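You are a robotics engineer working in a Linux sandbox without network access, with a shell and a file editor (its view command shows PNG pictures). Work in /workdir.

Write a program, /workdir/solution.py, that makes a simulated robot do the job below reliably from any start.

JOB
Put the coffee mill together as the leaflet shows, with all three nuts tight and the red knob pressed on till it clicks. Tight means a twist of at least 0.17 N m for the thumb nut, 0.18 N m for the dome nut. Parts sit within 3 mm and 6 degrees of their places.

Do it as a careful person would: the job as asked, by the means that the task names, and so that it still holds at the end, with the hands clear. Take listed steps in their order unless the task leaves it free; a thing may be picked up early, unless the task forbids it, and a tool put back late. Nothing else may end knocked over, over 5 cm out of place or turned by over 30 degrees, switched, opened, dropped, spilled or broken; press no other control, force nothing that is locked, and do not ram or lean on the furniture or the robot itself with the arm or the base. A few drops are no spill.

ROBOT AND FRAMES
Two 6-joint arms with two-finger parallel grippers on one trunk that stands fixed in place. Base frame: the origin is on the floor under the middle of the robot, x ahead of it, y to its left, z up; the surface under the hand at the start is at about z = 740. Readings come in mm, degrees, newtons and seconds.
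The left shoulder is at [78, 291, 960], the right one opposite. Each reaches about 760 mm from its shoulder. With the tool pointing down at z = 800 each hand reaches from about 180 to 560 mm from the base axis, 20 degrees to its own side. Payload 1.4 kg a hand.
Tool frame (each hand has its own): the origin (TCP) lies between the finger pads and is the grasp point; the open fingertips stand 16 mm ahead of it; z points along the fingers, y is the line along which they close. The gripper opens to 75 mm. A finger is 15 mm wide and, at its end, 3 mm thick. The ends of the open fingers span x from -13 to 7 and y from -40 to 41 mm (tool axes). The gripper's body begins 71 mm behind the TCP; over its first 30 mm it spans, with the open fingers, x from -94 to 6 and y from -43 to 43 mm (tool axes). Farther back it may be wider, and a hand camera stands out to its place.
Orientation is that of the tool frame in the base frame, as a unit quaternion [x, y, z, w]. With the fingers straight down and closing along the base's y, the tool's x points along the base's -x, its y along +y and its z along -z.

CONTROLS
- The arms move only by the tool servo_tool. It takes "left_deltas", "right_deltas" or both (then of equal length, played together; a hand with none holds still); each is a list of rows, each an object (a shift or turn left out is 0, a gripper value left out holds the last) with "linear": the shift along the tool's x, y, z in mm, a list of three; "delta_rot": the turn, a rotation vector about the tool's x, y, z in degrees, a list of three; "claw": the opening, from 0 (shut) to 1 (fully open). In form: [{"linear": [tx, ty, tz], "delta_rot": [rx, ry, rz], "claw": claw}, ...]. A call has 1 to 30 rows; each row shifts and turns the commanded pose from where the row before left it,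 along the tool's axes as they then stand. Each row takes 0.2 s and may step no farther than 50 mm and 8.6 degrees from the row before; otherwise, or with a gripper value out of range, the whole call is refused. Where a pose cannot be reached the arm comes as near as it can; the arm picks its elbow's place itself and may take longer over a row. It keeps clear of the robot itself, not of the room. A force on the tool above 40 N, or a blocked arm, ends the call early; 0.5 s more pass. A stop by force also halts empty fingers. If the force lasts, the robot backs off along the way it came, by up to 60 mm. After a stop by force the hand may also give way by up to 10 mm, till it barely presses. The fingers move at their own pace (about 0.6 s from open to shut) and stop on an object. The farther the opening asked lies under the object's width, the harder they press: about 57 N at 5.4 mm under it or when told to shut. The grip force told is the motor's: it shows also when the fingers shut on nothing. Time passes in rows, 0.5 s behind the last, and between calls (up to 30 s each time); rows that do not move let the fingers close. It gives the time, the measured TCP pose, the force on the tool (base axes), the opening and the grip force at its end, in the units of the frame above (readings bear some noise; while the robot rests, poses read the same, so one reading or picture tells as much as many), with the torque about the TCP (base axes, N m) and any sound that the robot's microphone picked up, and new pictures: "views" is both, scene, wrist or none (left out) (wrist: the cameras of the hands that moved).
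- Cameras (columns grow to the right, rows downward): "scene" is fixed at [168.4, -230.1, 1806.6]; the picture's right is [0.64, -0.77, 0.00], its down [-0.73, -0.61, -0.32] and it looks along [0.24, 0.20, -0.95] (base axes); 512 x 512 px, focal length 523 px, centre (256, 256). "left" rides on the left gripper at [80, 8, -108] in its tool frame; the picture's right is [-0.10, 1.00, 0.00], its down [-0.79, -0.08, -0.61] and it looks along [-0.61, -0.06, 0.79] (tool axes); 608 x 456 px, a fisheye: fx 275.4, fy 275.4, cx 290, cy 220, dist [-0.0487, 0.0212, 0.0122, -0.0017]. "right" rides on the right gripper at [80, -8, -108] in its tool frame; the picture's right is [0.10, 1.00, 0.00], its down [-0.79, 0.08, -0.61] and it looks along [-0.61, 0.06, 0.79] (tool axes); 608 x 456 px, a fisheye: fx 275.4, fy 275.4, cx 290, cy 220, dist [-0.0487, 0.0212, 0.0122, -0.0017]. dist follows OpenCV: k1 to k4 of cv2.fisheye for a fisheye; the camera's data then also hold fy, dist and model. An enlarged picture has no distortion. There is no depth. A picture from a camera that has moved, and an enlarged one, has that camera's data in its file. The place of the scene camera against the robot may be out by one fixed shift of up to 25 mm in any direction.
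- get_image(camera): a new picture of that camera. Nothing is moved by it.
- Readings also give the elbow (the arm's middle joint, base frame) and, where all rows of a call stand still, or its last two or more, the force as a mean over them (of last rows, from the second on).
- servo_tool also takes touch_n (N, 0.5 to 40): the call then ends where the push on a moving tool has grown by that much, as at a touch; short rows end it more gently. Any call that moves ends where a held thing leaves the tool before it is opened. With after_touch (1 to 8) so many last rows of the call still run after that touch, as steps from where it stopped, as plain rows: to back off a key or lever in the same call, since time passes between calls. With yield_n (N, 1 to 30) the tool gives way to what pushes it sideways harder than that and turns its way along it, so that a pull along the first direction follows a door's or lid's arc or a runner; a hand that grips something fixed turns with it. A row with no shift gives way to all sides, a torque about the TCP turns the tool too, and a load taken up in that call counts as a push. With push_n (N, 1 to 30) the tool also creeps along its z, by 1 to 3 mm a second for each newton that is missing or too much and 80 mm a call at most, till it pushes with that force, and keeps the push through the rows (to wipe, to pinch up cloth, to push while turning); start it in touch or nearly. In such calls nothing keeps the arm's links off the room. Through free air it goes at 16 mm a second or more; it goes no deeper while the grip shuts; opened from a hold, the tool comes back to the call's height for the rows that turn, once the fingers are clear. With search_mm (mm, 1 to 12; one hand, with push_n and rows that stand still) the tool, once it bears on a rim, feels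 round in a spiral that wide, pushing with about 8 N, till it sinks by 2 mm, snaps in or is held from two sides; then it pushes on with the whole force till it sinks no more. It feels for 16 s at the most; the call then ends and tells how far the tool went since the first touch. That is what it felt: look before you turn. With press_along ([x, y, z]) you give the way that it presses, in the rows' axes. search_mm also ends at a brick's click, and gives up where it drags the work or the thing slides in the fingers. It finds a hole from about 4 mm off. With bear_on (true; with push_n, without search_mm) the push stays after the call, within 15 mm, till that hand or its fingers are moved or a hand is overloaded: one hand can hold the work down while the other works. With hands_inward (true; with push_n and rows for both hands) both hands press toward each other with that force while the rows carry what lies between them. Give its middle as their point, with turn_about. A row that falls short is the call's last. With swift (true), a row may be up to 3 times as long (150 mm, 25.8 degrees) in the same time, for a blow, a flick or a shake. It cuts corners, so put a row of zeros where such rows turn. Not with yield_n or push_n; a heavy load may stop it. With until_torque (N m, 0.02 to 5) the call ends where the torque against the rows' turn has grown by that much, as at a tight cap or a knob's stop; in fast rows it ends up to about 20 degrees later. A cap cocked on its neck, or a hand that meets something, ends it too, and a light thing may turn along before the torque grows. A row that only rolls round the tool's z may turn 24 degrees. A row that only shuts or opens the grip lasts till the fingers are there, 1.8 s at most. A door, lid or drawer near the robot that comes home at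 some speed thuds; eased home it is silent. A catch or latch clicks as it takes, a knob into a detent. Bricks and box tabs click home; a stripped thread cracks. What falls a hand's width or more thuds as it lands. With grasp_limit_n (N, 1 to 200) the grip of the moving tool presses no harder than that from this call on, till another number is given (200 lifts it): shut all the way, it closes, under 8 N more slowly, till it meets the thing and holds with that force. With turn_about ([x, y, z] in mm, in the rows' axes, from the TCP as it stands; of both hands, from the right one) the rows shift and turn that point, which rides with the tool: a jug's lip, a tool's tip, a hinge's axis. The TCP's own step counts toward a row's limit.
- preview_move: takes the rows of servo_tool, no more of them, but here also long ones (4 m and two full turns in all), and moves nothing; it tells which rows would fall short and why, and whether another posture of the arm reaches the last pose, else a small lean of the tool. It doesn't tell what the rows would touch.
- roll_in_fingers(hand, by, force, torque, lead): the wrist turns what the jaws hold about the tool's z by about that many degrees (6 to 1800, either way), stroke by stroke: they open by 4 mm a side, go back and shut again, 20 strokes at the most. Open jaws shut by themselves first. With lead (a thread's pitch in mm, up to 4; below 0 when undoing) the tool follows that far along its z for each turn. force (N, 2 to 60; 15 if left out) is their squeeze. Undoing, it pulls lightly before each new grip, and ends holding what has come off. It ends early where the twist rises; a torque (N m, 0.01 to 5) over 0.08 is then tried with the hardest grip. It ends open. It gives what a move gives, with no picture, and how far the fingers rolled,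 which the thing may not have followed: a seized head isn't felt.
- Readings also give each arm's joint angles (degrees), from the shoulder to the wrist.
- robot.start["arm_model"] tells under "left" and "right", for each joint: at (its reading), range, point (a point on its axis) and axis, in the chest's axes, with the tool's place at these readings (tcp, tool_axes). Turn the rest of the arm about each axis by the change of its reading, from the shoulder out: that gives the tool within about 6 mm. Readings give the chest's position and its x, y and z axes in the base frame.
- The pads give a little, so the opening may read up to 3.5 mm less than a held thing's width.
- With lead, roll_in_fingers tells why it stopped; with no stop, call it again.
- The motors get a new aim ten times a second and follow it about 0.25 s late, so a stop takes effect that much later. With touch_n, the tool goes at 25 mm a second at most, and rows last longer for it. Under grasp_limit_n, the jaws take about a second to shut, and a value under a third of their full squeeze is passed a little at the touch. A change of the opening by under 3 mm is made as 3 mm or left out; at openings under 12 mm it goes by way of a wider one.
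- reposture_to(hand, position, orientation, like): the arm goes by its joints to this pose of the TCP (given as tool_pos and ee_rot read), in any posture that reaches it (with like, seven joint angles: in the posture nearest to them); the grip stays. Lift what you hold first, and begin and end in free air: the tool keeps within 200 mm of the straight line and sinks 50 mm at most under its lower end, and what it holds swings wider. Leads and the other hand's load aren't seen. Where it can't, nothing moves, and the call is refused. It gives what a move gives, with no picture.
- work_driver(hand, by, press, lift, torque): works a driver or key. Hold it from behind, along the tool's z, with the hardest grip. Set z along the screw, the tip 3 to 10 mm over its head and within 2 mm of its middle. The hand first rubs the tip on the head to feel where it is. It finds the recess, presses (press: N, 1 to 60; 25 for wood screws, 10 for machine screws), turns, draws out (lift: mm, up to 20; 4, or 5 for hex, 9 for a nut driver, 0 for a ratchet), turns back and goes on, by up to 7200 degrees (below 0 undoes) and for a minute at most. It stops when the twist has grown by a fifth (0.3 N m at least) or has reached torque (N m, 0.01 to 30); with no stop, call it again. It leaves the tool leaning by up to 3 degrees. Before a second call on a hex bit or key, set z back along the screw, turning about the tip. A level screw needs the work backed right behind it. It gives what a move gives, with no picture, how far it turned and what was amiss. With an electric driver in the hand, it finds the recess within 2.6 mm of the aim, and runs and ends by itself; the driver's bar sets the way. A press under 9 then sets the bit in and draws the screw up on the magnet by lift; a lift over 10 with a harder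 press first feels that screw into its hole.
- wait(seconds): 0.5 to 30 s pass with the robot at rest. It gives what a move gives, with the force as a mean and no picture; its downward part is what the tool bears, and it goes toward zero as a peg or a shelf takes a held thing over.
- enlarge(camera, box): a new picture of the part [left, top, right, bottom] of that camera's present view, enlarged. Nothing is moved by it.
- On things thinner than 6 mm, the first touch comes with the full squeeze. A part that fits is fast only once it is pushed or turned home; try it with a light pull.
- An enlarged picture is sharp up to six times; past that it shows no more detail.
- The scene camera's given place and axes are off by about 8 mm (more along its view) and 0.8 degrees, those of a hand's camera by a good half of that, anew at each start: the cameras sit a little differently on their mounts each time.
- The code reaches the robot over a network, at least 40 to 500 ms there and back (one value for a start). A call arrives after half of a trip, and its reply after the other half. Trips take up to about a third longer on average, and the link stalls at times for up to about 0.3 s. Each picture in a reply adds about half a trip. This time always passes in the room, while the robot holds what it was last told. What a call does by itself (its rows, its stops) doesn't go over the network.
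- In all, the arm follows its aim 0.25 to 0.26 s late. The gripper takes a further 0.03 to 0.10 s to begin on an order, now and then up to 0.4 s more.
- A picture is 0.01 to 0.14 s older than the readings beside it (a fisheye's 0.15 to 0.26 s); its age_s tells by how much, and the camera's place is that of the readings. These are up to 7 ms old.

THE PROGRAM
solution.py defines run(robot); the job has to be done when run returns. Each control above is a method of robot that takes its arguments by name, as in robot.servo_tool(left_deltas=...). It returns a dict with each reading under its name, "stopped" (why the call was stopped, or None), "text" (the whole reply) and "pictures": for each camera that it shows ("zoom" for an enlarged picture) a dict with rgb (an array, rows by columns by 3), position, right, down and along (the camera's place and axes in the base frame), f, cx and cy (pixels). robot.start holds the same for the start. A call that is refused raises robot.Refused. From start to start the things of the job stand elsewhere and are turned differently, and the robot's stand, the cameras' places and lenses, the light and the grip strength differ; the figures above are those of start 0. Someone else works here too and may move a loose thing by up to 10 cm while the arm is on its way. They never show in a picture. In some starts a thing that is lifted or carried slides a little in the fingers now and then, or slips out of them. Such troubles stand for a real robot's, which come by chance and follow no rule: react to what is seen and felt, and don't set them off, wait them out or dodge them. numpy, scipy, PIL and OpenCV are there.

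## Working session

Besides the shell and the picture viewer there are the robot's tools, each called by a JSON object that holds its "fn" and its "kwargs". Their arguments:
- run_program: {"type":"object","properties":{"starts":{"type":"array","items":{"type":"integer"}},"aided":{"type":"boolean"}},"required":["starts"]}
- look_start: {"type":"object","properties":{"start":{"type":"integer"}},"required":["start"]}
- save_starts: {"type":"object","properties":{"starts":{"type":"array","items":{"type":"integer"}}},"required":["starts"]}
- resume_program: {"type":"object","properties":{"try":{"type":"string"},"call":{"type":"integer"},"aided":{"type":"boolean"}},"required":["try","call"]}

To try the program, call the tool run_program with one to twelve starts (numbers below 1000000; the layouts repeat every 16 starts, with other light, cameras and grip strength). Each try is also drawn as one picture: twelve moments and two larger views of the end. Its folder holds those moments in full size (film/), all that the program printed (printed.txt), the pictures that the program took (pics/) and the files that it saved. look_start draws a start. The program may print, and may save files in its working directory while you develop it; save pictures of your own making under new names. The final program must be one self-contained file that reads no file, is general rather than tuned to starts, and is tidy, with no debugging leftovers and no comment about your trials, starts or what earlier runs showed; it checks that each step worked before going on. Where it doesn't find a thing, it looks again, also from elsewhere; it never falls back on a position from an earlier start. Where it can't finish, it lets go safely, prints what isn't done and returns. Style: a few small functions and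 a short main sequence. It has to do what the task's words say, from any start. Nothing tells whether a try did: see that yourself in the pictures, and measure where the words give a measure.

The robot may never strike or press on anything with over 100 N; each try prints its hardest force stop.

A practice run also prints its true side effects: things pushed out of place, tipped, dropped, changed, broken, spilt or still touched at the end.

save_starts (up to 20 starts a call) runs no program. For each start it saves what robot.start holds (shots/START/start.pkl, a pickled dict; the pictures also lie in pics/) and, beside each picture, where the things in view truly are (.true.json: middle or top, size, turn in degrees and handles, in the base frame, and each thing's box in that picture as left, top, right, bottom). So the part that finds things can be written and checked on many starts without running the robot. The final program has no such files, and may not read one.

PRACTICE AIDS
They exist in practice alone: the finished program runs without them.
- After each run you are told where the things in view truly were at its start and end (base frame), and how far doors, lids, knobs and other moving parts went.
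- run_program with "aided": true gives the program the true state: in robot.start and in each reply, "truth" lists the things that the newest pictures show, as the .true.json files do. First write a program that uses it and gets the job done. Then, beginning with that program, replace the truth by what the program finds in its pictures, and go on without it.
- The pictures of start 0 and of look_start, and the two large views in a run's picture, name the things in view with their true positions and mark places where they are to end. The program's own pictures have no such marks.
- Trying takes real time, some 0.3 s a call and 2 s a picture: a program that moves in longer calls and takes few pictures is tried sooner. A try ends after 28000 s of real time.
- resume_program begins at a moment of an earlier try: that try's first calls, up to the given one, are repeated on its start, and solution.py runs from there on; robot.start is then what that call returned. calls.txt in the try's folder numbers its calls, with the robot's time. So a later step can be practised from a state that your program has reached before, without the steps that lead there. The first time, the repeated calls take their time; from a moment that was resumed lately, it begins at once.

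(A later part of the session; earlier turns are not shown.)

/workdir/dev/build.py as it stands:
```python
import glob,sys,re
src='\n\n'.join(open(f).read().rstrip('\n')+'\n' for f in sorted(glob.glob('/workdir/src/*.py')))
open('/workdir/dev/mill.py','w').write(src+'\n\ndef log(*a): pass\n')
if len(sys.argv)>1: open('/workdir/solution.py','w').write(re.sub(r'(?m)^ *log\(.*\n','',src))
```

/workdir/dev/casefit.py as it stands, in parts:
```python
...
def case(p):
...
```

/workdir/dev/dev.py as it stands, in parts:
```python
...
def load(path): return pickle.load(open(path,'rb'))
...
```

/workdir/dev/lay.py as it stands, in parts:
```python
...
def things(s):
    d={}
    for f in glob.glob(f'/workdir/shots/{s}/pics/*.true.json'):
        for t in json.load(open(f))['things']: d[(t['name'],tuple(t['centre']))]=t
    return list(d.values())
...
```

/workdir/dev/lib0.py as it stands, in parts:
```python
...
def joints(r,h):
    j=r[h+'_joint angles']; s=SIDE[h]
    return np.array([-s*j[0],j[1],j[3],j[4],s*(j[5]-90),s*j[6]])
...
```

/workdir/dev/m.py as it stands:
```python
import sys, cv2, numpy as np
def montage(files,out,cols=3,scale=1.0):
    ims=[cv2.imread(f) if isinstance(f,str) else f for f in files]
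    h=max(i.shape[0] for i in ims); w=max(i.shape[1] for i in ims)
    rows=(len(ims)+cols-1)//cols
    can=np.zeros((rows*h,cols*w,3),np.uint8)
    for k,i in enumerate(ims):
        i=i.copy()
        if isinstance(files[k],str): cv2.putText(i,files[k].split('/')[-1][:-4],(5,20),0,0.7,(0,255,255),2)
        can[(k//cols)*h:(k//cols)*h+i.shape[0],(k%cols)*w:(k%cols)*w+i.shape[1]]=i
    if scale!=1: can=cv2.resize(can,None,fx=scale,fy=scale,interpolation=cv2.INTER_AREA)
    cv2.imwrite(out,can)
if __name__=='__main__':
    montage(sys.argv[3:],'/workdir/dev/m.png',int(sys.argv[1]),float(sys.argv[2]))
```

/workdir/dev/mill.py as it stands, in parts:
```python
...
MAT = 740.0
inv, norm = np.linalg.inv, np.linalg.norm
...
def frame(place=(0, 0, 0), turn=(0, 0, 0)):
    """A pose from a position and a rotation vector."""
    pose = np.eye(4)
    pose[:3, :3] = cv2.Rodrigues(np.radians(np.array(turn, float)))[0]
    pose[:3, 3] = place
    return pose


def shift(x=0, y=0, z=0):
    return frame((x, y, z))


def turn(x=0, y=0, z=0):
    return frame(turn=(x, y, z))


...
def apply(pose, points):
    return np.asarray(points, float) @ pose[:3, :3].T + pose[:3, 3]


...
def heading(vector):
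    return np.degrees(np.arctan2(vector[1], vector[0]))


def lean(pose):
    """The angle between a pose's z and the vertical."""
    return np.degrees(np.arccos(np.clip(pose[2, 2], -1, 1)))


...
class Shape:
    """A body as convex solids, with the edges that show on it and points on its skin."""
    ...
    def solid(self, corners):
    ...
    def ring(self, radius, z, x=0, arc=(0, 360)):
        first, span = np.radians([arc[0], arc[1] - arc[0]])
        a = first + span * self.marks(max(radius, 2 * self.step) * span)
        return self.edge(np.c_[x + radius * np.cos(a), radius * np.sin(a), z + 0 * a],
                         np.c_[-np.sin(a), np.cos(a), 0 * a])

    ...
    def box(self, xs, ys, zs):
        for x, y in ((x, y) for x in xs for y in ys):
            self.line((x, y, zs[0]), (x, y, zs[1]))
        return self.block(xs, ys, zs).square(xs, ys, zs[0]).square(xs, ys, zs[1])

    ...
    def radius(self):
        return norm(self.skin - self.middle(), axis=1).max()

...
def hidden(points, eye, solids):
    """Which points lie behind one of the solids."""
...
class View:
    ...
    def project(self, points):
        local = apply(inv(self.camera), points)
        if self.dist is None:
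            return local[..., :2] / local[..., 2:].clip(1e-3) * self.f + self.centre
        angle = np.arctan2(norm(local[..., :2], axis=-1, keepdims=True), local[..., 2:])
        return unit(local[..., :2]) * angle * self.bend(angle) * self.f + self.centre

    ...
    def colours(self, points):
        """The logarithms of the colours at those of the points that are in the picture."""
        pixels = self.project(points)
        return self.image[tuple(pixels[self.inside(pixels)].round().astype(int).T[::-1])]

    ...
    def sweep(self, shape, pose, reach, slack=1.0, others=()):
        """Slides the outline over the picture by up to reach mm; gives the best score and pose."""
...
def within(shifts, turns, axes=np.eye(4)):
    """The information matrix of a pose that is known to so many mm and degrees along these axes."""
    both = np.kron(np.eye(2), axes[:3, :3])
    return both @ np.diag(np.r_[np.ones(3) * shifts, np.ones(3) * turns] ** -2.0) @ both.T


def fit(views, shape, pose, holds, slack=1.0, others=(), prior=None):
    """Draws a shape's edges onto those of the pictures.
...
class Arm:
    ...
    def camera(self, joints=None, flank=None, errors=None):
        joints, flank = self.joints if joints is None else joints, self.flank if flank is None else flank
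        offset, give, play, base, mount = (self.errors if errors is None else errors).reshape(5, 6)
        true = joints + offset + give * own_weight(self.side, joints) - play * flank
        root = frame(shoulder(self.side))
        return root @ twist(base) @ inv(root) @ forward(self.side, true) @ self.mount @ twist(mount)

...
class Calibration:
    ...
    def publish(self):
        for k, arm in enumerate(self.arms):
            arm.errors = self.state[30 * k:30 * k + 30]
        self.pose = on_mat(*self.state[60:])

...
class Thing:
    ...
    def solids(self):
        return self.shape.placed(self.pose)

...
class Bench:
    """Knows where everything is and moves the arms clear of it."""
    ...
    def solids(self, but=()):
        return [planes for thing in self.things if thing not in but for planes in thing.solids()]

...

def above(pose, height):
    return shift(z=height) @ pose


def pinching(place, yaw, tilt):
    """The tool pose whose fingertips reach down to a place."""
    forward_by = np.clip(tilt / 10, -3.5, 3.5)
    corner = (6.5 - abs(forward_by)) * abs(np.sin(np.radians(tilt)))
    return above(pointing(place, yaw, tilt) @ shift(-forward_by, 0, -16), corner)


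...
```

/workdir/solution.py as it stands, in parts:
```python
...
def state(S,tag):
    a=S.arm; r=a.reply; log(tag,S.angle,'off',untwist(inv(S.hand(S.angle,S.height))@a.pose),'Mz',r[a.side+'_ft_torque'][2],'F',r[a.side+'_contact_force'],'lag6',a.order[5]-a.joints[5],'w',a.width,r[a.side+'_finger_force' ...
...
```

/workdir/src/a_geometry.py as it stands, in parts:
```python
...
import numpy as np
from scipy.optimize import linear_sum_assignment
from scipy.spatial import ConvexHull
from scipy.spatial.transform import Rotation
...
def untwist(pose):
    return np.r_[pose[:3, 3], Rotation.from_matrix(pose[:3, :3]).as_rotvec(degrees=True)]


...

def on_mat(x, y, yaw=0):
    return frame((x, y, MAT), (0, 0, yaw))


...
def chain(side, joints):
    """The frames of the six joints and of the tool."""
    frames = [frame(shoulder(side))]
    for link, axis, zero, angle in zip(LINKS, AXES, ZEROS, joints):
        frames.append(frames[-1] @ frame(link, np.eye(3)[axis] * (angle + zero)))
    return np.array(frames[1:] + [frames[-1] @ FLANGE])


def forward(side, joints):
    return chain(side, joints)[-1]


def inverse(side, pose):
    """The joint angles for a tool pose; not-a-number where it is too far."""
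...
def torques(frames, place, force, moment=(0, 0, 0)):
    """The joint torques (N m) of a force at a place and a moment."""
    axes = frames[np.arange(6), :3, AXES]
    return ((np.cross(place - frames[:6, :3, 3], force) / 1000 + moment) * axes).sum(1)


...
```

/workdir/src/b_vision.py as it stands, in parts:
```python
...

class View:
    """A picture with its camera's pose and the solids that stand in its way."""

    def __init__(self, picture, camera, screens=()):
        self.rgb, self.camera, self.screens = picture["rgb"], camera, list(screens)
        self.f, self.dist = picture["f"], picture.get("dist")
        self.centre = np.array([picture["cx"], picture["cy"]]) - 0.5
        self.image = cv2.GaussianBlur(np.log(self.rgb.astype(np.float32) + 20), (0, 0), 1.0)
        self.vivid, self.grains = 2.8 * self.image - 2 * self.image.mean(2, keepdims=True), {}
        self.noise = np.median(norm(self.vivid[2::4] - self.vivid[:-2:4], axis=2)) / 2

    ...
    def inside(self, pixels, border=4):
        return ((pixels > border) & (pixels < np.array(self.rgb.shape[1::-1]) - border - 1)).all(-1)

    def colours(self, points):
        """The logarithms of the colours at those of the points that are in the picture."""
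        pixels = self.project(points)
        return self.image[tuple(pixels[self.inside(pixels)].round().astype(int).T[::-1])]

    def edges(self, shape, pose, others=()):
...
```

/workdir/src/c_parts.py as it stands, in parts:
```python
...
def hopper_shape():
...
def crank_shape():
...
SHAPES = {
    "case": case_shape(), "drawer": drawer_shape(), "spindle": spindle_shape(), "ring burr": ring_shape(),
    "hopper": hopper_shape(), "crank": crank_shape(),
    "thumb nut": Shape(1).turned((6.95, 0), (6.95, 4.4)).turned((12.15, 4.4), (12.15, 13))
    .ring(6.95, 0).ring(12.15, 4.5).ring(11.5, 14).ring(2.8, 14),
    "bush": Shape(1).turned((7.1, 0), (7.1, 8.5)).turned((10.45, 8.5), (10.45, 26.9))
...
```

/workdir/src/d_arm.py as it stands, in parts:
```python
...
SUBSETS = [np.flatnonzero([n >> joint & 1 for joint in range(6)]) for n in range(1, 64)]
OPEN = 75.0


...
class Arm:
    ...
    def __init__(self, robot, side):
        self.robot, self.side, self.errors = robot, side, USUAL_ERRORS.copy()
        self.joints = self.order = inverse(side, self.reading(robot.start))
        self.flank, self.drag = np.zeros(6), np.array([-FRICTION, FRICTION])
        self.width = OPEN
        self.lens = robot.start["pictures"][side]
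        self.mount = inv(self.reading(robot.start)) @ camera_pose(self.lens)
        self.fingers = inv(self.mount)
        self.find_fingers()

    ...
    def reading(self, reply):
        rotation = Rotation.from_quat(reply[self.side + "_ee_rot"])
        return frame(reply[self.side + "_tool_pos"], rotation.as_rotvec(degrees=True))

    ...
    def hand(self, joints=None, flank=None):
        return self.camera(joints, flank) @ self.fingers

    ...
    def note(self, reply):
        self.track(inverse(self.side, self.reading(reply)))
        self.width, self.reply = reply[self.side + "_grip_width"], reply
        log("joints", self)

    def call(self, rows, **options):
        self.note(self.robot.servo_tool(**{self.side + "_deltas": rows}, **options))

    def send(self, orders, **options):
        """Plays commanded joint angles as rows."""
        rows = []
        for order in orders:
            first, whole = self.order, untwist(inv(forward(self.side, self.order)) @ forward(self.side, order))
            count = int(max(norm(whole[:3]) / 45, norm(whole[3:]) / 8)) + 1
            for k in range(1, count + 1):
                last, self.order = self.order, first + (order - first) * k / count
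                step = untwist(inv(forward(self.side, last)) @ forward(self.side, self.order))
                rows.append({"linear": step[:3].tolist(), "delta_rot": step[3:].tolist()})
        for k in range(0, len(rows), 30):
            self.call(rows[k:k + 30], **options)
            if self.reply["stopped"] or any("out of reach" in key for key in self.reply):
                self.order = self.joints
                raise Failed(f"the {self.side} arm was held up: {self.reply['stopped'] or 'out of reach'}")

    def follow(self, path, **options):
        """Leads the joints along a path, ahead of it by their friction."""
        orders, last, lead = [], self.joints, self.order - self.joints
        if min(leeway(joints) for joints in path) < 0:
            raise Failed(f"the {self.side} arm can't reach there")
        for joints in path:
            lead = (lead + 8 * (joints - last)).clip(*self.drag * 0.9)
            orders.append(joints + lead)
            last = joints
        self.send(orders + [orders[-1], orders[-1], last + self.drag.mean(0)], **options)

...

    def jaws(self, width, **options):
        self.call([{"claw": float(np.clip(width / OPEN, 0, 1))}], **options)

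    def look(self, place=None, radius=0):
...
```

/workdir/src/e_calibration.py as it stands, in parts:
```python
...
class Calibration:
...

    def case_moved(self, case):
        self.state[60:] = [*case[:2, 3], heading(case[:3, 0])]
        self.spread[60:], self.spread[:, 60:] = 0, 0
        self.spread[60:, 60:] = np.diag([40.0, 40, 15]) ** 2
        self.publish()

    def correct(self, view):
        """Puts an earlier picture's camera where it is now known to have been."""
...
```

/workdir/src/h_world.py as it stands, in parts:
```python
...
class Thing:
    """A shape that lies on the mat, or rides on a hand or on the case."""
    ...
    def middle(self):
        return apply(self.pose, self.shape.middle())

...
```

```bash
cd /workdir; cp -r src src_bak1; git init -q 2>/dev/null; cd src; git mv -k g_bench.py x 2>/dev/null; mv h_world.py f_world.py; mv f_survey.py g_survey.py; mv g_bench.py h_finding.py
cat > h_finding.py <<'E'
# ---------------------------------------------------------------- what lies where

CELL = 2.5
GRID = np.dstack(np.meshgrid(np.arange(120, 820, CELL), np.arange(-600, 600, CELL), [MAT + 3], indexing="ij"))
# kind: half the width of its footprint, the turn after which it looks the same, its tint against the mat's
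LOOKS = {
    "drawer": (46, 360, (-0.3, 0.13)), "hopper": (29, 180, (-0.45, 0.18)), "crank": (10, 360, (-0.14, -0.16)),
    "lid": (33, 1, (-0.7, 0.32)), "ring burr": (20, 180, (-0.04, -0.07)), "spindle": (14, 1, (-0.08, -0.01)),
    "knob": (13, 1, (-1.07, -0.04)), "collar": (16, 1, (-0.13, -0.14)), "thumb nut": (12, 1, (-0.35, 0.63)),
    "dome nut": (12, 1, (-0.08, -0.05)), "bush": (9, 1, (-0.15, -0.07)), "block": (30, 90, (-0.35, 0.25)),
}


def disc(diameter):
    return cv2.getStructuringElement(cv2.MORPH_ELLIPSE, (int(diameter) | 1,) * 2)


def depth_of(mask):
    """How far each cell lies inside a mask, in mm."""
    return CELL * cv2.distanceTransform(mask.astype(np.uint8), cv2.DIST_L2, 5)


def cells(points):
    index = np.round((points[..., :2] - GRID[0, 0, :2]) / CELL).astype(int).clip(0, np.array(GRID.shape[:2]) - 1)
    return index[..., 0], index[..., 1]


def footprint(points, margin):
    """The cells within a margin of what these points cover."""
    mask = np.zeros(GRID.shape[:2], np.uint8)
    mask[cells(points)] = 1
    return depth_of(cv2.morphologyEx(mask, cv2.MORPH_CLOSE, disc(7)) == 0) <= margin


def tint(colours):
    return colours[..., 1:2] - colours[..., ::2]


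def ground_tint(views, zone):
    """The commonest tint in a zone."""
    tints = np.vstack([tint(view.colours(GRID[zone][::7])) for view in views])
    some = tints[::len(tints) // 200 + 1]
    return some[(norm(some[:, None] - some, axis=2) < 0.04).sum(0).argmax()]


def looks_bare(view, ground):
    """The cells where a picture shows nothing but smooth ground of this tint."""
    slope = np.sqrt(sum((cv2.Sobel(view.image, -1, *way) ** 2).mean(2) for way in ((1, 0), (0, 1)))) / 8
    bare = ((norm(tint(view.image) - ground, axis=2) < 0.075) & (slope < 0.03)).astype(np.uint8)
    bare = cv2.morphologyEx(bare, cv2.MORPH_OPEN, disc(11 if view.dist is None else 5))
    return cv2.remap(bare, view.project(GRID).astype(np.float32), None, cv2.INTER_NEAREST) > 0


def bare_mat(bench, views):
    """The cells of the mat on which nothing lies."""
    around = abs(norm(GRID - bench.case.pose[:3, 3], axis=2) - 150) < 40
    for arm in bench.arms:
        arm.mat_tint = ground_tint([view for view in views if view.arm is arm], around)
    return np.any([looks_bare(view, view.arm.mat_tint) for view in views], 0)


def leaflet(bare):
    """The leaning sheet behind which no mat shows."""
    options = []
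    for yaw in range(-30, 31, 2):
        points = apply(turn(z=-yaw), GRID[bare & (depth_of(bare) < 4)])
        for y in range(-600, 600, 5):
            front = np.sort(points[abs(points[:, 1] - y) < 205, 0])[-8:-7]
            options += [turn(z=yaw) @ shift(x, y, MAT) for x in front]
    sides = np.percentile(GRID[bare][:, 1], (3, 97)) + (150, -150)
    pose = min((pose for pose in options if sides[0] < pose[1, 3] < sides[1]), key=lambda pose: pose[0, 3])
    return Thing("leaflet", pose, Shape().solid([(x, y, z) for x, z in ((0, 0), (-4, 8), (130, 268), (195, 0))
                                                 for y in (-215, 215)]))


def spots(taken, zone):
    """The widest places of the footprints, with their half widths."""
    depth = cv2.GaussianBlur(depth_of(cv2.morphologyEx(taken.astype(np.uint8), cv2.MORPH_CLOSE, disc(3))), (0, 0), 1)
    peaks = zone & (depth >= cv2.dilate(depth, disc(9))) & (depth > 6) & (depth < 65)
    found = []
    for half, x, y in sorted(zip(depth[peaks], *GRID[peaks].T[:2]), reverse=True):
        if all(np.hypot(x - place[0], y - place[1]) > max(size, 15) for place, size in found):
            found.append((np.array([x, y, MAT]), half))
    return found


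@cache
def stances(kind):
    """The poses in which a part can rest on a level surface, the upright one first."""
    skin = SHAPES[kind].skin
    faces = ConvexHull(skin - skin.mean(0)).equations
    lowest = [face[:3] for face in faces if face[3] >= faces[faces[:, :3] @ face[:3] > 0.92, 3].max()]
    downs = [np.array([0, 0, -1.])]
    for down in lowest:
        down = np.r_[norm(down[:2]), 0, down[2]] if LOOKS[kind][1] == 1 else down
        if max(down @ known for known in downs) < 0.92:
            downs.append(down)
    turns = [frame(turn=Rotation.align_vectors([[0, 0, -1]], [down])[0].as_rotvec(degrees=True)) for down in downs]
    return [shift(z=-apply(pose, skin)[:, 2].min()) @ pose @ frame(-SHAPES[kind].middle()) @ shift(z=0) for pose in turns]
E
cd ../dev; cat >> ../src/c_parts.py <<'E'
E
python - <<'E'
import re
p='/workdir/src/c_parts.py'; s=open(p).read()
s=s.replace('''    "hopper": hopper_shape(), "crank": crank_shape(),
''','''    "hopper": hopper_shape(), "crank": crank_shape(), "block": Shape(2).box((-30, 30), (-30, 30), (0, 20)).ring(4.5, 20),
''')
open(p,'w').write(s)
E
cat > t.py <<'E'
from dev import *
for k in LOOKS:
    print(k,[ (np.round(-T[2,:3],2).tolist(),round(lean(T))) for T in stances(k)])
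E
python t.py
```

```text
drawer [([-0.0, -0.0, -1.0], 0), ([-0.0, -0.66, -0.75], 41), ([-0.25, -0.91, -0.33], 71), ([-0.0, -0.55, 0.84], 147), ([0.32, -0.93, -0.18], 79), ([-0.64, 0.77, -0.0], 90), ([-1.0, 0.04, 0.0], 90), ([1.0, 0.04, 0.0], 90), ([-0.0, 0.07, 1.0], 176), ([-0.0, 1.0, 0.0], 90), ([0.64, 0.77, -0.0], 90)]
hopper [([-0.0, -0.0, -1.0], 0), ([-0.66, 0.09, 0.75], 139), ([0.66, 0.09, 0.75], 139), ([-0.55, 0.71, 0.44], 116), ([0.55, -0.71, 0.44], 116), ([0.13, -0.97, -0.22], 77), ([0.13, 0.97, -0.22], 77), ([-0.55, -0.72, 0.43], 116), ([0.55, 0.72, 0.43], 116), ([0.0, -0.0, 1.0], 180)]
crank [([-0.0, -0.0, -1.0], 0), ([0.03, -0.86, 0.51], 121), ([-0.13, -0.17, 0.98], 168), ([0.03, 0.91, 0.41], 114), ([0.86, -0.36, 0.36], 111), ([0.9, 0.24, 0.37], 112), ([0.01, -1.0, 0.0], 90), ([0.02, 1.0, -0.0], 90), ([0.71, 0.71, 0.0], 90)]
lid [([-0.0, -0.0, -1.0], 0), ([0.99, -0.0, 0.11], 96), ([0.86, -0.0, 0.5], 120), ([0.53, -0.0, 0.85], 148), ([0.0, -0.0, 1.0], 180)]
ring burr [([-0.0, -0.0, -1.0], 0), ([-0.82, -0.47, 0.31], 108), ([-0.88, 0.24, 0.41], 115), ([0.88, -0.24, 0.41], 115), ([0.26, 0.97, -0.0], 90), ([-0.26, -0.97, -0.0], 90), ([0.0, -0.0, 1.0], 180), ([-0.61, 0.79, -0.0], 90), ([0.38, -0.92, -0.0], 90)]
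spindle [([-0.0, -0.0, -1.0], 0), ([0.99, -0.0, 0.11], 96), ([0.72, -0.0, -0.7], 46)]
knob [([-0.0, -0.0, -1.0], 0), ([0.99, -0.0, -0.15], 81), ([0.11, -0.0, 0.99], 173), ([0.59, -0.0, 0.8], 144)]
collar [([-0.0, -0.0, -1.0], 0), ([1.0, -0.0, -0.0], 90), ([0.0, -0.0, 1.0], 180)]
thumb nut [([-0.0, -0.0, -1.0], 0), ([0.62, -0.0, -0.79], 38), ([1.0, -0.0, -0.0], 90), ([0.0, -0.0, 1.0], 180)]
dome nut [([-0.0, -0.0, -1.0], 0), ([0.4, -0.0, 0.92], 156), ([0.85, -0.0, 0.53], 122), ([1.0, -0.0, -0.0], 90)]
bush [([-0.0, -0.0, -1.0], 0), ([1.0, -0.0, -0.02], 89), ([0.0, -0.0, 1.0], 180)]
block [([-0.0, -0.0, -1.0], 0), ([1.0, -0.0, -0.0], 90), ([-0.0, -1.0, -0.0], 90), ([-0.0, 1.0, -0.0], 90), ([0.0, -0.0, 1.0], 180), ([-1.0, -0.0, -0.0], 90)]
```

```bash
cd /workdir; python - <<'E'
p='/workdir/src/h_finding.py'; s=open(p).read()
a=s.index('# kind: half the width'); b=s.index('def disc')
s=s[:a]+'''# kind: half the width of its footprint, its tint against the mat's, the leans at which it can rest
LOOKS = {
    "drawer": (46, (-0.3, 0.13), (0, 90, -90, 180)), "hopper": (29, (-0.45, 0.18), (0, 77, 180)),
    "crank": (10, (-0.14, -0.16), (0, 90, -90, 180)), "lid": (33, (-0.7, 0.32), (0, 148, 180)),
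    "ring burr": (20, (-0.04, -0.07), (0, 90, 180)), "spindle": (14, (-0.08, -0.01), (0, 96)),
    "knob": (13, (-1.07, -0.04), (78, 0, 180)), "collar": (16, (-0.13, -0.14), (0, 90)),
    "thumb nut": (12, (-0.35, 0.63), (0, 90, 180)), "dome nut": (12, (-0.08, -0.05), (0, 90, 165)),
    "bush": (9, (-0.15, -0.07), (0, 90, 180)), "block": (30, (-0.35, 0.25), (0,)),
}
PERIODS = {"drawer": 360, "crank": 360, "hopper": 180, "ring burr": 180, "block": 90}


'''+s[b:]
s=s[:s.index('@cache\ndef stances')]+'''def resting(kind, place, yaw=0, tip=0):
    """The pose of a part that lies with its middle over a place, tipped by so much."""
    pose = turn(z=yaw) @ turn(x=tip) @ frame(-SHAPES[kind].middle())
    return frame(place) @ shift(z=-apply(pose, SHAPES[kind].skin)[:, 2].min()) @ pose


def guesses(kind, place, tip):
    period = PERIODS.get(kind, 360 if tip % 180 else 1)
    step = np.clip(400 / SHAPES[kind].radius(), 6, 20) if period > 1 else 1
    return [resting(kind, place, yaw, tip) for yaw in np.arange(0, period, step)]


def lying(pose):
    """What is known of a thing that lies on a level surface: its height and its lean."""
    return within((15, 15, 1.5), (0.6, 0.6, 20), inv(pose))


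def slid(view, shape, guess, reach, slack, others):
    """Sweeps a guess over the picture, keeping its height."""
    score, pose = view.sweep(shape, guess, reach, slack, others)
    sight = apply(pose, shape.middle()) - view.camera[:3, 3]
    return score, frame(sight / sight[2] * (guess[2, 3] - pose[2, 3])) @ pose


def likeness(view, kind, pose, others):
    """How well the colours inside a part's outline suit it."""
    shape, eye = SHAPES[kind], view.camera[:3, 3]
    points = apply(pose, shape.middle() + 0.9 * (shape.skin - shape.middle()))
    tints = tint(view.colours(points[~hidden(points, eye, others + view.screens)])) - view.arm.mat_tint
    if len(tints) < 0.3 * len(points):
        return -1
    return -0.8 * max(0, norm(np.median(tints, axis=0) - LOOKS[kind][1]) - 0.12)


def recognise(view, place, kind, tips, others):
    """Fits a kind of part near a place; gives the best score and pose."""
    shape, results = SHAPES[kind], []
    for tip in tips:
        reach = max(25, shape.radius() - LOOKS[kind][0] + 10)
        swept = sorted((slid(view, shape, guess, reach, 1.5, others) for guess in guesses(kind, place, tip)),
                       key=lambda result: -result[0])
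        for _, pose in swept[:3]:
            pose, found, _ = fit([view], shape, pose, lying(pose), 2.5, others)
            results.append((found + likeness(view, kind, pose, others), pose))
    return max(results, key=lambda result: result[0])
'''
open(p,'w').write(s)
E
cd dev; cat > t.py <<'E'
from dev import *
import lay
from m import montage
S=int(sys.argv[1])
c,views,sp,zooms,mat,bare=load(f'/workdir/runs/014_start{S}/cal.pkl'); c.publish()
b=Bench(c.arms,c); t0=time.time()
bare=bare_mat(b,views); L=leaflet(bare); print('leaflet',L.pose[:2,3],heading(L.pose[:3,0]),time.time()-t0)
ts=lay.things(S); t=[t for t in ts if t['name']=='mill case'][0]; off=c.pose[:2,3]-t['centre'][:2]
print([(np.array(t['centre'][:2])+off-[96,0]) for t in ts if 'leaf' in t['name']])
b.things.append(L); others=b.solids()
for i,(p,h) in enumerate(sp):
    near=min(ts,key=lambda t:norm(t['centre'][:2]+off-p[:2])); d=norm(near['centre'][:2]+off-p[:2])
    t0=time.time()
    r=sorted([(*recognise(zooms[i],p,k,LOOKS[k][2][:1],others),k) for k in LOOKS],key=lambda r:-r[0])
    v=zooms[i]; tt=np.median(tint(v.colours(apply(r[0][1],SHAPES[r[0][2]].middle()+.9*(SHAPES[r[0][2]].skin-SHAPES[r[0][2]].middle()))))-v.arm.mat_tint,axis=0)
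    print(i,np.round(p[:2]),round(h),near['name'] if d<60 else '-',round(d),'|',*[f'{k} {s:.2f} ({norm(apply(T,SHAPES[k].middle())[:2]-near["centre"][:2]-off):.0f})' for s,T,k in r[:3]],tt,f'{time.time()-t0:.1f}s')
E
python t.py 7 & python t.py 15 > /tmp/o15; wait; cat /tmp/o15
```

```text
leaflet [480.  15.] 0.0 0.5884430408477783
[array([478.92,  23.56])]
0 [212. 222.] 47 grounds drawer 22 | drawer 0.96 (2) block 0.26 (31) crank 0.21 (71) [-0.32  0.07] 1.7s
1 [448. 295.] 34 hopper lid 4 | lid 0.93 (3) bush 0.61 (3) dome nut 0.29 (7) [-0.69  0.35] 1.9s
2 [ 418. -125.] 33 spindle rest 5 | block 0.90 (1) spindle 0.24 (44) hopper 0.21 (13) [-0.36  0.23] 1.8s
3 [355. 215.] 22 copper hopper 18 | hopper 0.95 (2) collar 0.47 (7) thumb nut 0.41 (14) [-0.41  0.21] 1.7s
4 [ 268. -228.] 17 crank knob 4 | knob 0.78 (1) ring burr 0.28 (3) crank 0.27 (44) [-1.04 -0.04] 1.8s
5 [342. 252.] 16 copper hopper 26 | hopper 0.95 (2) ring burr 0.47 (4) bush 0.38 (22) [-0.42  0.24] 1.9s
6 [ 210. -102.] 15 notched collar 2 | collar 0.90 (2) dome nut 0.40 (9) bush 0.39 (9) [-0.1  -0.18] 1.9s
7 [648. 355.] 14 - 212 | bush 0.35 (211) crank 0.26 (163) block 0.25 (201) [-0.15 -0.1 ] 2.1s
8 [348. 290.] 13 - 64 | thumb nut 0.31 (68) ring burr 0.24 (48) crank 0.23 (28) [-0.61  0.3 ] 1.9s
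9 [340. 158.] 13 - 69 | hopper 0.42 (7) thumb nut 0.36 (68) crank 0.32 (37) [-0.4   0.19] 1.8s
10 [ 348. -132.] 13 thumb nut 4 | thumb nut 0.71 (1) dome nut 0.31 (2) hopper 0.24 (57) [-0.34  0.63] 1.8s
11 [ 210. -220.] 12 mill crank 38 | crank 0.96 (1) bush 0.69 (38) dome nut 0.52 (43) [-0.15 -0.15] 1.7s
12 [ 248. -158.] 12 thumb nut 1 | thumb nut 0.80 (2) dome nut 0.35 (2) ring burr 0.19 (11) [-0.31  0.58] 2.0s
13 [ 402. -228.] 11 dome nut 3 | dome nut 0.76 (3) bush 0.54 (2) collar 0.43 (4) [-0.14 -0.06] 1.9s
14 [415. 165.] 10 ring burr 14 | ring burr 0.93 (2) collar 0.49 (10) dome nut 0.47 (2) [-0.02 -0.06] 1.9s
15 [ 175. -222.] 10 mill crank 3 | crank 0.95 (1) spindle 0.51 (11) bush 0.40 (17) [-0.15 -0.16] 1.5s
16 [ 545. -240.] 10 bearing bush 6 | bush 0.95 (4) dome nut 0.46 (17) collar 0.31 (15) [-0.14 -0.08] 1.9s
17 [592. 395.] 9 - 178 | dome nut 0.38 (190) collar 0.35 (195) crank 0.35 (209) [-0.15 -0.13] 1.6s
18 [240. 350.] 8 - 148 | block 0.45 (179) crank 0.37 (155) drawer 0.31 (200) [-0.36  0.25] 1.8s
19 [ 200. -308.] 8 - 89 | block 0.26 (116) drawer 0.24 (86) dome nut 0.12 (95) [-0.32  0.13] 1.8s
20 [450. 152.] 7 ring burr 24 | ring burr 0.92 (2) collar 0.48 (10) dome nut 0.45 (2) [-0.01 -0.06] 1.7s
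21 [ 602. -310.] 7 - 96 | block 0.40 (132) crank 0.28 (98) drawer 0.26 (119) [-0.31  0.17] 1.9s
22 [622. 378.] 7 - 196 | bush 0.33 (210) dome nut 0.30 (189) crank 0.29 (161) [-0.14 -0.1 ] 1.8s
23 [ 580. -310.] 6 - 83 | drawer 0.30 (124) block 0.30 (99) crank 0.26 (95) [-0.31  0.18] 1.9s
24 [ 250. -308.] 6 - 80 | spindle 0.23 (85) block 0.22 (104) drawer 0.20 (115) [-0.07  0.05] 1.9s
25 [ 228. -308.] 6 - 87 | drawer 0.24 (114) block 0.22 (117) ring burr 0.12 (45) [-0.28  0.09] 1.9s
leaflet [644.71 -17.51] 2.0 0.5578863620758057
[]
0 [370.  95.] 48 grounds drawer 10 | drawer 0.96 (0) block 0.44 (12) hopper 0.26 (16) [-0.36  0.2 ] 1.9s
1 [ 605. -175.] 37 spindle rest 10 | block 0.95 (1) crank 0.28 (55) drawer 0.20 (28) [-0.36  0.26] 2.0s
2 [640. 248.] 35 hopper lid 4 | lid 0.92 (5) hopper 0.27 (43) dome nut 0.25 (4) [-0.69  0.38] 1.9s
3 [538. 195.] 31 copper hopper 3 | hopper 0.81 (3) lid 0.65 (29) block 0.34 (7) [-0.6   0.31] 2.0s
4 [780. 350.] 22 - 173 | crank 0.48 (143) dome nut 0.32 (202) collar 0.32 (181) [-0.17 -0.08] 2.1s
5 [355. 348.] 18 - 87 | collar 0.42 (95) drawer 0.37 (94) crank 0.36 (71) [-0.15 -0.11] 1.9s
6 [ 735. -298.] 16 notched collar 4 | collar 0.91 (3) dome nut 0.43 (6) bush 0.29 (18) [-0.17 -0.08] 2.1s
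7 [ 455. -295.] 15 burr spindle 6 | spindle 0.86 (3) crank 0.50 (73) dome nut 0.47 (2) [-0.04 -0.03] 1.9s
8 [375. -68.] 15 crank knob 2 | knob 0.66 (0) crank 0.40 (27) ring burr 0.25 (5) [-1.05 -0.03] 1.9s
9 [545. 132.] 15 - 62 | hopper 0.88 (2) thumb nut 0.27 (64) ring burr 0.23 (57) [-0.53  0.28] 2.0s
10 [520. 258.] 14 - 66 | hopper 0.81 (3) crank 0.33 (121) spindle 0.30 (119) [-0.61  0.3 ] 2.0s
11 [358. -10.] 14 thumb nut 2 | thumb nut 0.80 (1) dome nut 0.31 (1) hopper 0.26 (72) [-0.27  0.58] 1.9s
12 [ 362. -202.] 14 thumb nut 3 | thumb nut 0.85 (3) spindle 0.20 (6) crank 0.19 (46) [-0.35  0.65] 1.8s
13 [ 460. -238.] 12 mill crank 40 | bush 0.58 (46) crank 0.56 (7) dome nut 0.47 (41) [-0.09 -0.13] 1.9s
14 [ 785. -360.] 12 - 81 | block 0.40 (105) drawer 0.33 (93) spindle 0.21 (54) [-0.3   0.16] 2.1s
15 [ 542. -235.] 12 mill crank 42 | crank 0.84 (2) dome nut 0.35 (38) bush 0.34 (33) [-0.12 -0.15] 2.0s
16 [ 410. -122.] 11 dome nut 1 | dome nut 0.78 (1) bush 0.59 (7) spindle 0.32 (57) [-0.11 -0.06] 1.7s
17 [ 760. -358.] 11 - 65 | block 0.39 (104) drawer 0.26 (96) spindle 0.22 (70) [-0.3   0.16] 1.9s
18 [ 522. -235.] 10 mill crank 22 | crank 0.86 (2) dome nut 0.39 (39) bush 0.36 (30) [-0.12 -0.16] 1.9s
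19 [395. 285.] 10 ring burr 25 | ring burr 0.88 (4) collar 0.48 (2) dome nut 0.41 (6) [-0.05 -0.08] 1.9s
20 [385. 258.] 9 ring burr 18 | ring burr 0.88 (4) collar 0.42 (1) dome nut 0.39 (6) [-0.06 -0.08] 1.9s
21 [415. 278.] 9 ring burr 20 | ring burr 0.89 (4) collar 0.45 (2) crank 0.39 (56) [-0.06 -0.08] 1.8s
22 [ 788. -412.] 9 - 126 | block 0.38 (105) drawer 0.28 (116) dome nut 0.16 (140) [-0.3   0.16] 1.7s
23 [ 500. -238.] 9 mill crank 1 | crank 0.86 (2) bush 0.38 (30) ring burr 0.31 (36) [-0.12 -0.15] 1.9s
24 [ 730. -355.] 8 notched collar 55 | drawer 0.41 (99) block 0.30 (91) spindle 0.22 (70) [-0.29  0.15] 2.0s
25 [488. 302.] 8 - 94 | crank 0.41 (136) dome nut 0.41 (79) bush 0.36 (77) [-0.19 -0.07] 1.9s
26 [398. 248.] 8 ring burr 15 | ring burr 0.89 (4) collar 0.49 (2) dome nut 0.41 (6) [-0.06 -0.08] 1.8s
27 [ 522. -138.] 8 bearing bush 5 | bush 0.91 (1) collar 0.38 (11) dome nut 0.37 (13) [-0.11 -0.07] 1.8s
28 [ 615. -358.] 8 - 130 | block 0.35 (132) drawer 0.32 (123) spindle 0.24 (182) [-0.3   0.17] 2.0s
29 [ 542. -135.] 8 bearing bush 22 | bush 0.92 (1) collar 0.36 (12) dome nut 0.36 (14) [-0.11 -0.07] 1.8s
30 [ 332. -358.] 7 - 132 | drawer 0.25 (103) block 0.22 (141) ring burr 0.07 (133) [-0.27  0.14] 2.0s
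31 [ 588. -355.] 6 - 147 | block 0.36 (184) drawer 0.30 (188) spindle 0.21 (113) [-0.29  0.16] 1.9s
32 [ 542. -355.] 6 - 111 | drawer 0.23 (115) spindle 0.22 (64) block 0.15 (149) [-0.3   0.17] 1.9s
33 [ 640. -355.] 6 - 107 | block 0.28 (132) drawer 0.25 (104) spindle 0.24 (165) [-0.3   0.17] 2.0s
34 [ 500. -358.] 6 - 81 | drawer 0.28 (115) spindle 0.25 (55) block 0.23 (98) [-0.3   0.17] 1.9s
```

```bash
cd /workdir; python - <<'E'
import re
def edit(p,*pairs):
    p='/workdir/src/'+p; s=open(p).read()
    for a,b in pairs:
        assert s.count(a)==1,(p,a,s.count(a))
        s=s.replace(a,b)
    open(p,'w').write(s)
open('/workdir/dev/ed.py','w').write('''def edit(p,*pairs):
    p='/workdir/src/'+p; s=open(p).read()
    for a,b in pairs:
        assert s.count(a)==1,(p,a,s.count(a))
        s=s.replace(a,b)
    open(p,'w').write(s)
''')
edit('a_geometry.py',('from scipy.optimize import linear_sum_assignment\n',''),
('''def on_mat(x, y, yaw=0):''','''def above(pose, height):
    return shift(z=height) @ pose


def about(place, rotation):
    """A turn about a place."""
    return frame(place, rotation) @ frame(-np.asarray(place))


def on_mat(x, y, yaw=0):'''))
edit('b_vision.py',
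('''        self.image = cv2.GaussianBlur(np.log(self.rgb.astype(np.float32) + 20), (0, 0), 1.0)
        self.vivid, self.grains = 2.8 * self.image - 2 * self.image.mean(2, keepdims=True), {}
''','''        image = cv2.GaussianBlur(np.log(self.rgb.astype(np.float32) + 20), (0, 0), 1.0)
        self.vivid, self.grains = cv2.transform(image, 2.8 * np.eye(3) - 2 / 3), {}
'''),
('''    def colours(self, points):
        """The logarithms of the colours at those of the points that are in the picture."""
        pixels = self.project(points)
        return self.image[tuple(pixels[self.inside(pixels)].round().astype(int).T[::-1])]
''','''    def tints(self, points):
        """The tints at those of the points that are in the picture."""
        pixels = self.project(points)
        return tint(self.vivid[tuple(pixels[self.inside(pixels)].round().astype(int).T[::-1])])
'''),
('''class View:''','''def tint(vivid):
    """The logarithms of green over red and of green over blue."""
    return (vivid[..., 1:2] - vivid[..., ::2]) / 2.8


class View:'''))
edit('e_calibration.py',('''    def case_moved(self, case):
        self.state[60:] = [*case[:2, 3], heading(case[:3, 0])]
        self.spread[60:], self.spread[:, 60:] = 0, 0
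        self.spread[60:, 60:] = np.diag([40.0, 40, 15]) ** 2
        self.publish()

''',''))
edit('d_arm.py',
('''OPEN = 75.0
''','''STIFFNESS = np.array([1.4, 1.4, 1.4, 0.165, 0.165, 0.165])
OPEN = 75.0
'''),
('''        self.width = OPEN
''','''        self.width, self.load, self.busy = OPEN, (np.zeros(3), 0), False
'''),
('''    def send(self, orders, **options):
        """Plays commanded joint angles as rows."""
        rows = []
        for order in orders:
            first, whole = self.order, untwist(inv(forward(self.side, self.order)) @ forward(self.side, order))
            count = int(max(norm(whole[:3]) / 45, norm(whole[3:]) / 8)) + 1
''','''    def sag(self, joints):
        """How far the joints give under the load: a weight at a point of the hand."""
        frames, (point, weight) = chain(self.side, joints), self.load
        return torques(frames, apply(frames[-1], point), [0, 0, -weight]) / STIFFNESS

    def send(self, orders, width=None, **options):
        """Plays commanded joint angles as rows, after setting the jaws to a width."""
        rows = [] if width is None else [{"claw": float(np.clip(width / OPEN, 0, 1))}]
        for order in (order - self.sag(order) for order in orders):
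            first, whole = self.order, untwist(inv(forward(self.side, self.order)) @ forward(self.side, order))
            count = int(max(norm(whole[:3]) / 45, norm(whole[3:]) / (24 if options.get("swift") else 8))) + 1
'''),
('''        orders, last, lead = [], self.joints, self.order - self.joints
''','''        orders, last, lead = [], self.joints, self.order + self.sag(self.joints) - self.joints
'''),
('''    def jaws(self, width, **options):
        self.call([{"claw": float(np.clip(width / OPEN, 0, 1))}], **options)
''','''    def jaws(self, width):
        self.send([], width)

    def resync(self):
        """Makes the robot's commanded pose the present one, as rows add up small errors."""
        pose = forward(self.side, self.joints)
        self.note(self.robot.reposture_to(hand=self.side, position=pose[:3, 3].tolist(),
                                          orientation=Rotation.from_matrix(pose[:3, :3]).as_quat().tolist(),
                                          like=self.reply[self.side + "_joint angles"]))
        self.order = inverse(self.side, pose)
'''),
('''        self.joints = self.order = inverse(side, self.reading(robot.start))
''','''        self.reply = robot.start
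        self.joints = self.order = inverse(side, self.reading(robot.start))
'''))
E
grep -n "reposture" -r runs/02[5-7]*/solution.py | head -3; grep -n "^.*resync\|reposture" runs/026_start11/log.txt | head
```

```text
runs/026_start1/solution.py:5:    r=robot.reposture_to(hand=arm.side,position=r[arm.side+'_tool_pos'],orientation=r[arm.side+'_ee_rot'],like=r[arm.side+'_joint angles'])
runs/026_start11/solution.py:5:    r=robot.reposture_to(hand=arm.side,position=r[arm.side+'_tool_pos'],orientation=r[arm.side+'_ee_rot'],like=r[arm.side+'_joint angles'])
runs/026_start6/solution.py:5:    r=robot.reposture_to(hand=arm.side,position=r[arm.side+'_tool_pos'],orientation=r[arm.side+'_ee_rot'],like=r[arm.side+'_joint angles'])grep: runs/026_start11/log.txt: No such file or directory
```

```bash
cd /workdir/runs; python - <<'E'
import numpy as np,sys,re
sys.path.insert(0,'/workdir/dev')
import subprocess; subprocess.run([sys.executable,'/workdir/dev/build.py'])
from mill import *
np.set_printoptions(precision=2,suppress=True,linewidth=200)
for run in ('026_start1','026_start6','028_start6'):
    J=np.loadtxt(run+'/joints.txt')
    # groups by grip width
    key=np.round(J[:,-1]/3); idx=np.flatnonzero(np.r_[1,np.diff(key)!=0,1])
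    for a,b in zip(idx,idx[1:]):
        if b-a>8:
            R=J[a:b]; print(run,int(R[0,0]),b-a,'w %.0f'%R[0,-1],'side',R[0,2],'Fz median %.1f'%np.median(R[:,17]),'lead4 %.2f'%np.median(R[:,12]-R[:,6]))
E
```

```text
026_start1 1 23 w 75 side 1.0 Fz median 0.1 lead4 -0.08
026_start1 48 11 w 9 side 1.0 Fz median -0.8 lead4 -0.02
026_start1 67 9 w 56 side 1.0 Fz median 0.3 lead4 -0.11
026_start1 78 22 w 41 side 1.0 Fz median -0.1 lead4 -0.22
026_start1 110 10 w 75 side 1.0 Fz median -0.6 lead4 -0.30
026_start1 122 15 w 63 side 1.0 Fz median -0.7 lead4 -0.32
026_start1 146 11 w 35 side -1.0 Fz median -0.1 lead4 0.01
026_start1 159 18 w 19 side -1.0 Fz median 0.8 lead4 -0.27
026_start6 1 23 w 75 side 1.0 Fz median -0.6 lead4 -0.18
026_start6 40 11 w 24 side -1.0 Fz median 0.0 lead4 0.14
026_start6 53 23 w 9 side -1.0 Fz median -1.3 lead4 -0.02
026_start6 85 14 w 56 side 1.0 Fz median -0.4 lead4 0.15
026_start6 101 16 w 41 side 1.0 Fz median -0.9 lead4 -0.16
026_start6 135 15 w 63 side 1.0 Fz median -1.3 lead4 -0.01
026_start6 160 12 w 35 side 1.0 Fz median -0.1 lead4 0.27
026_start6 174 20 w 19 side 1.0 Fz median -0.6 lead4 0.24
028_start6 203 14 w 44 side 1.0 Fz median 0.1 lead4 0.46
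028_start6 219 10 w 28 side 1.0 Fz median -0.1 lead4 0.37
028_start6 237 13 w 48 side -1.0 Fz median -0.4 lead4 -0.31
028_start6 252 12 w 32 side -1.0 Fz median 0.2 lead4 -0.22
028_start6 273 20 w 26 side -1.0 Fz median 0.9 lead4 -0.61
```

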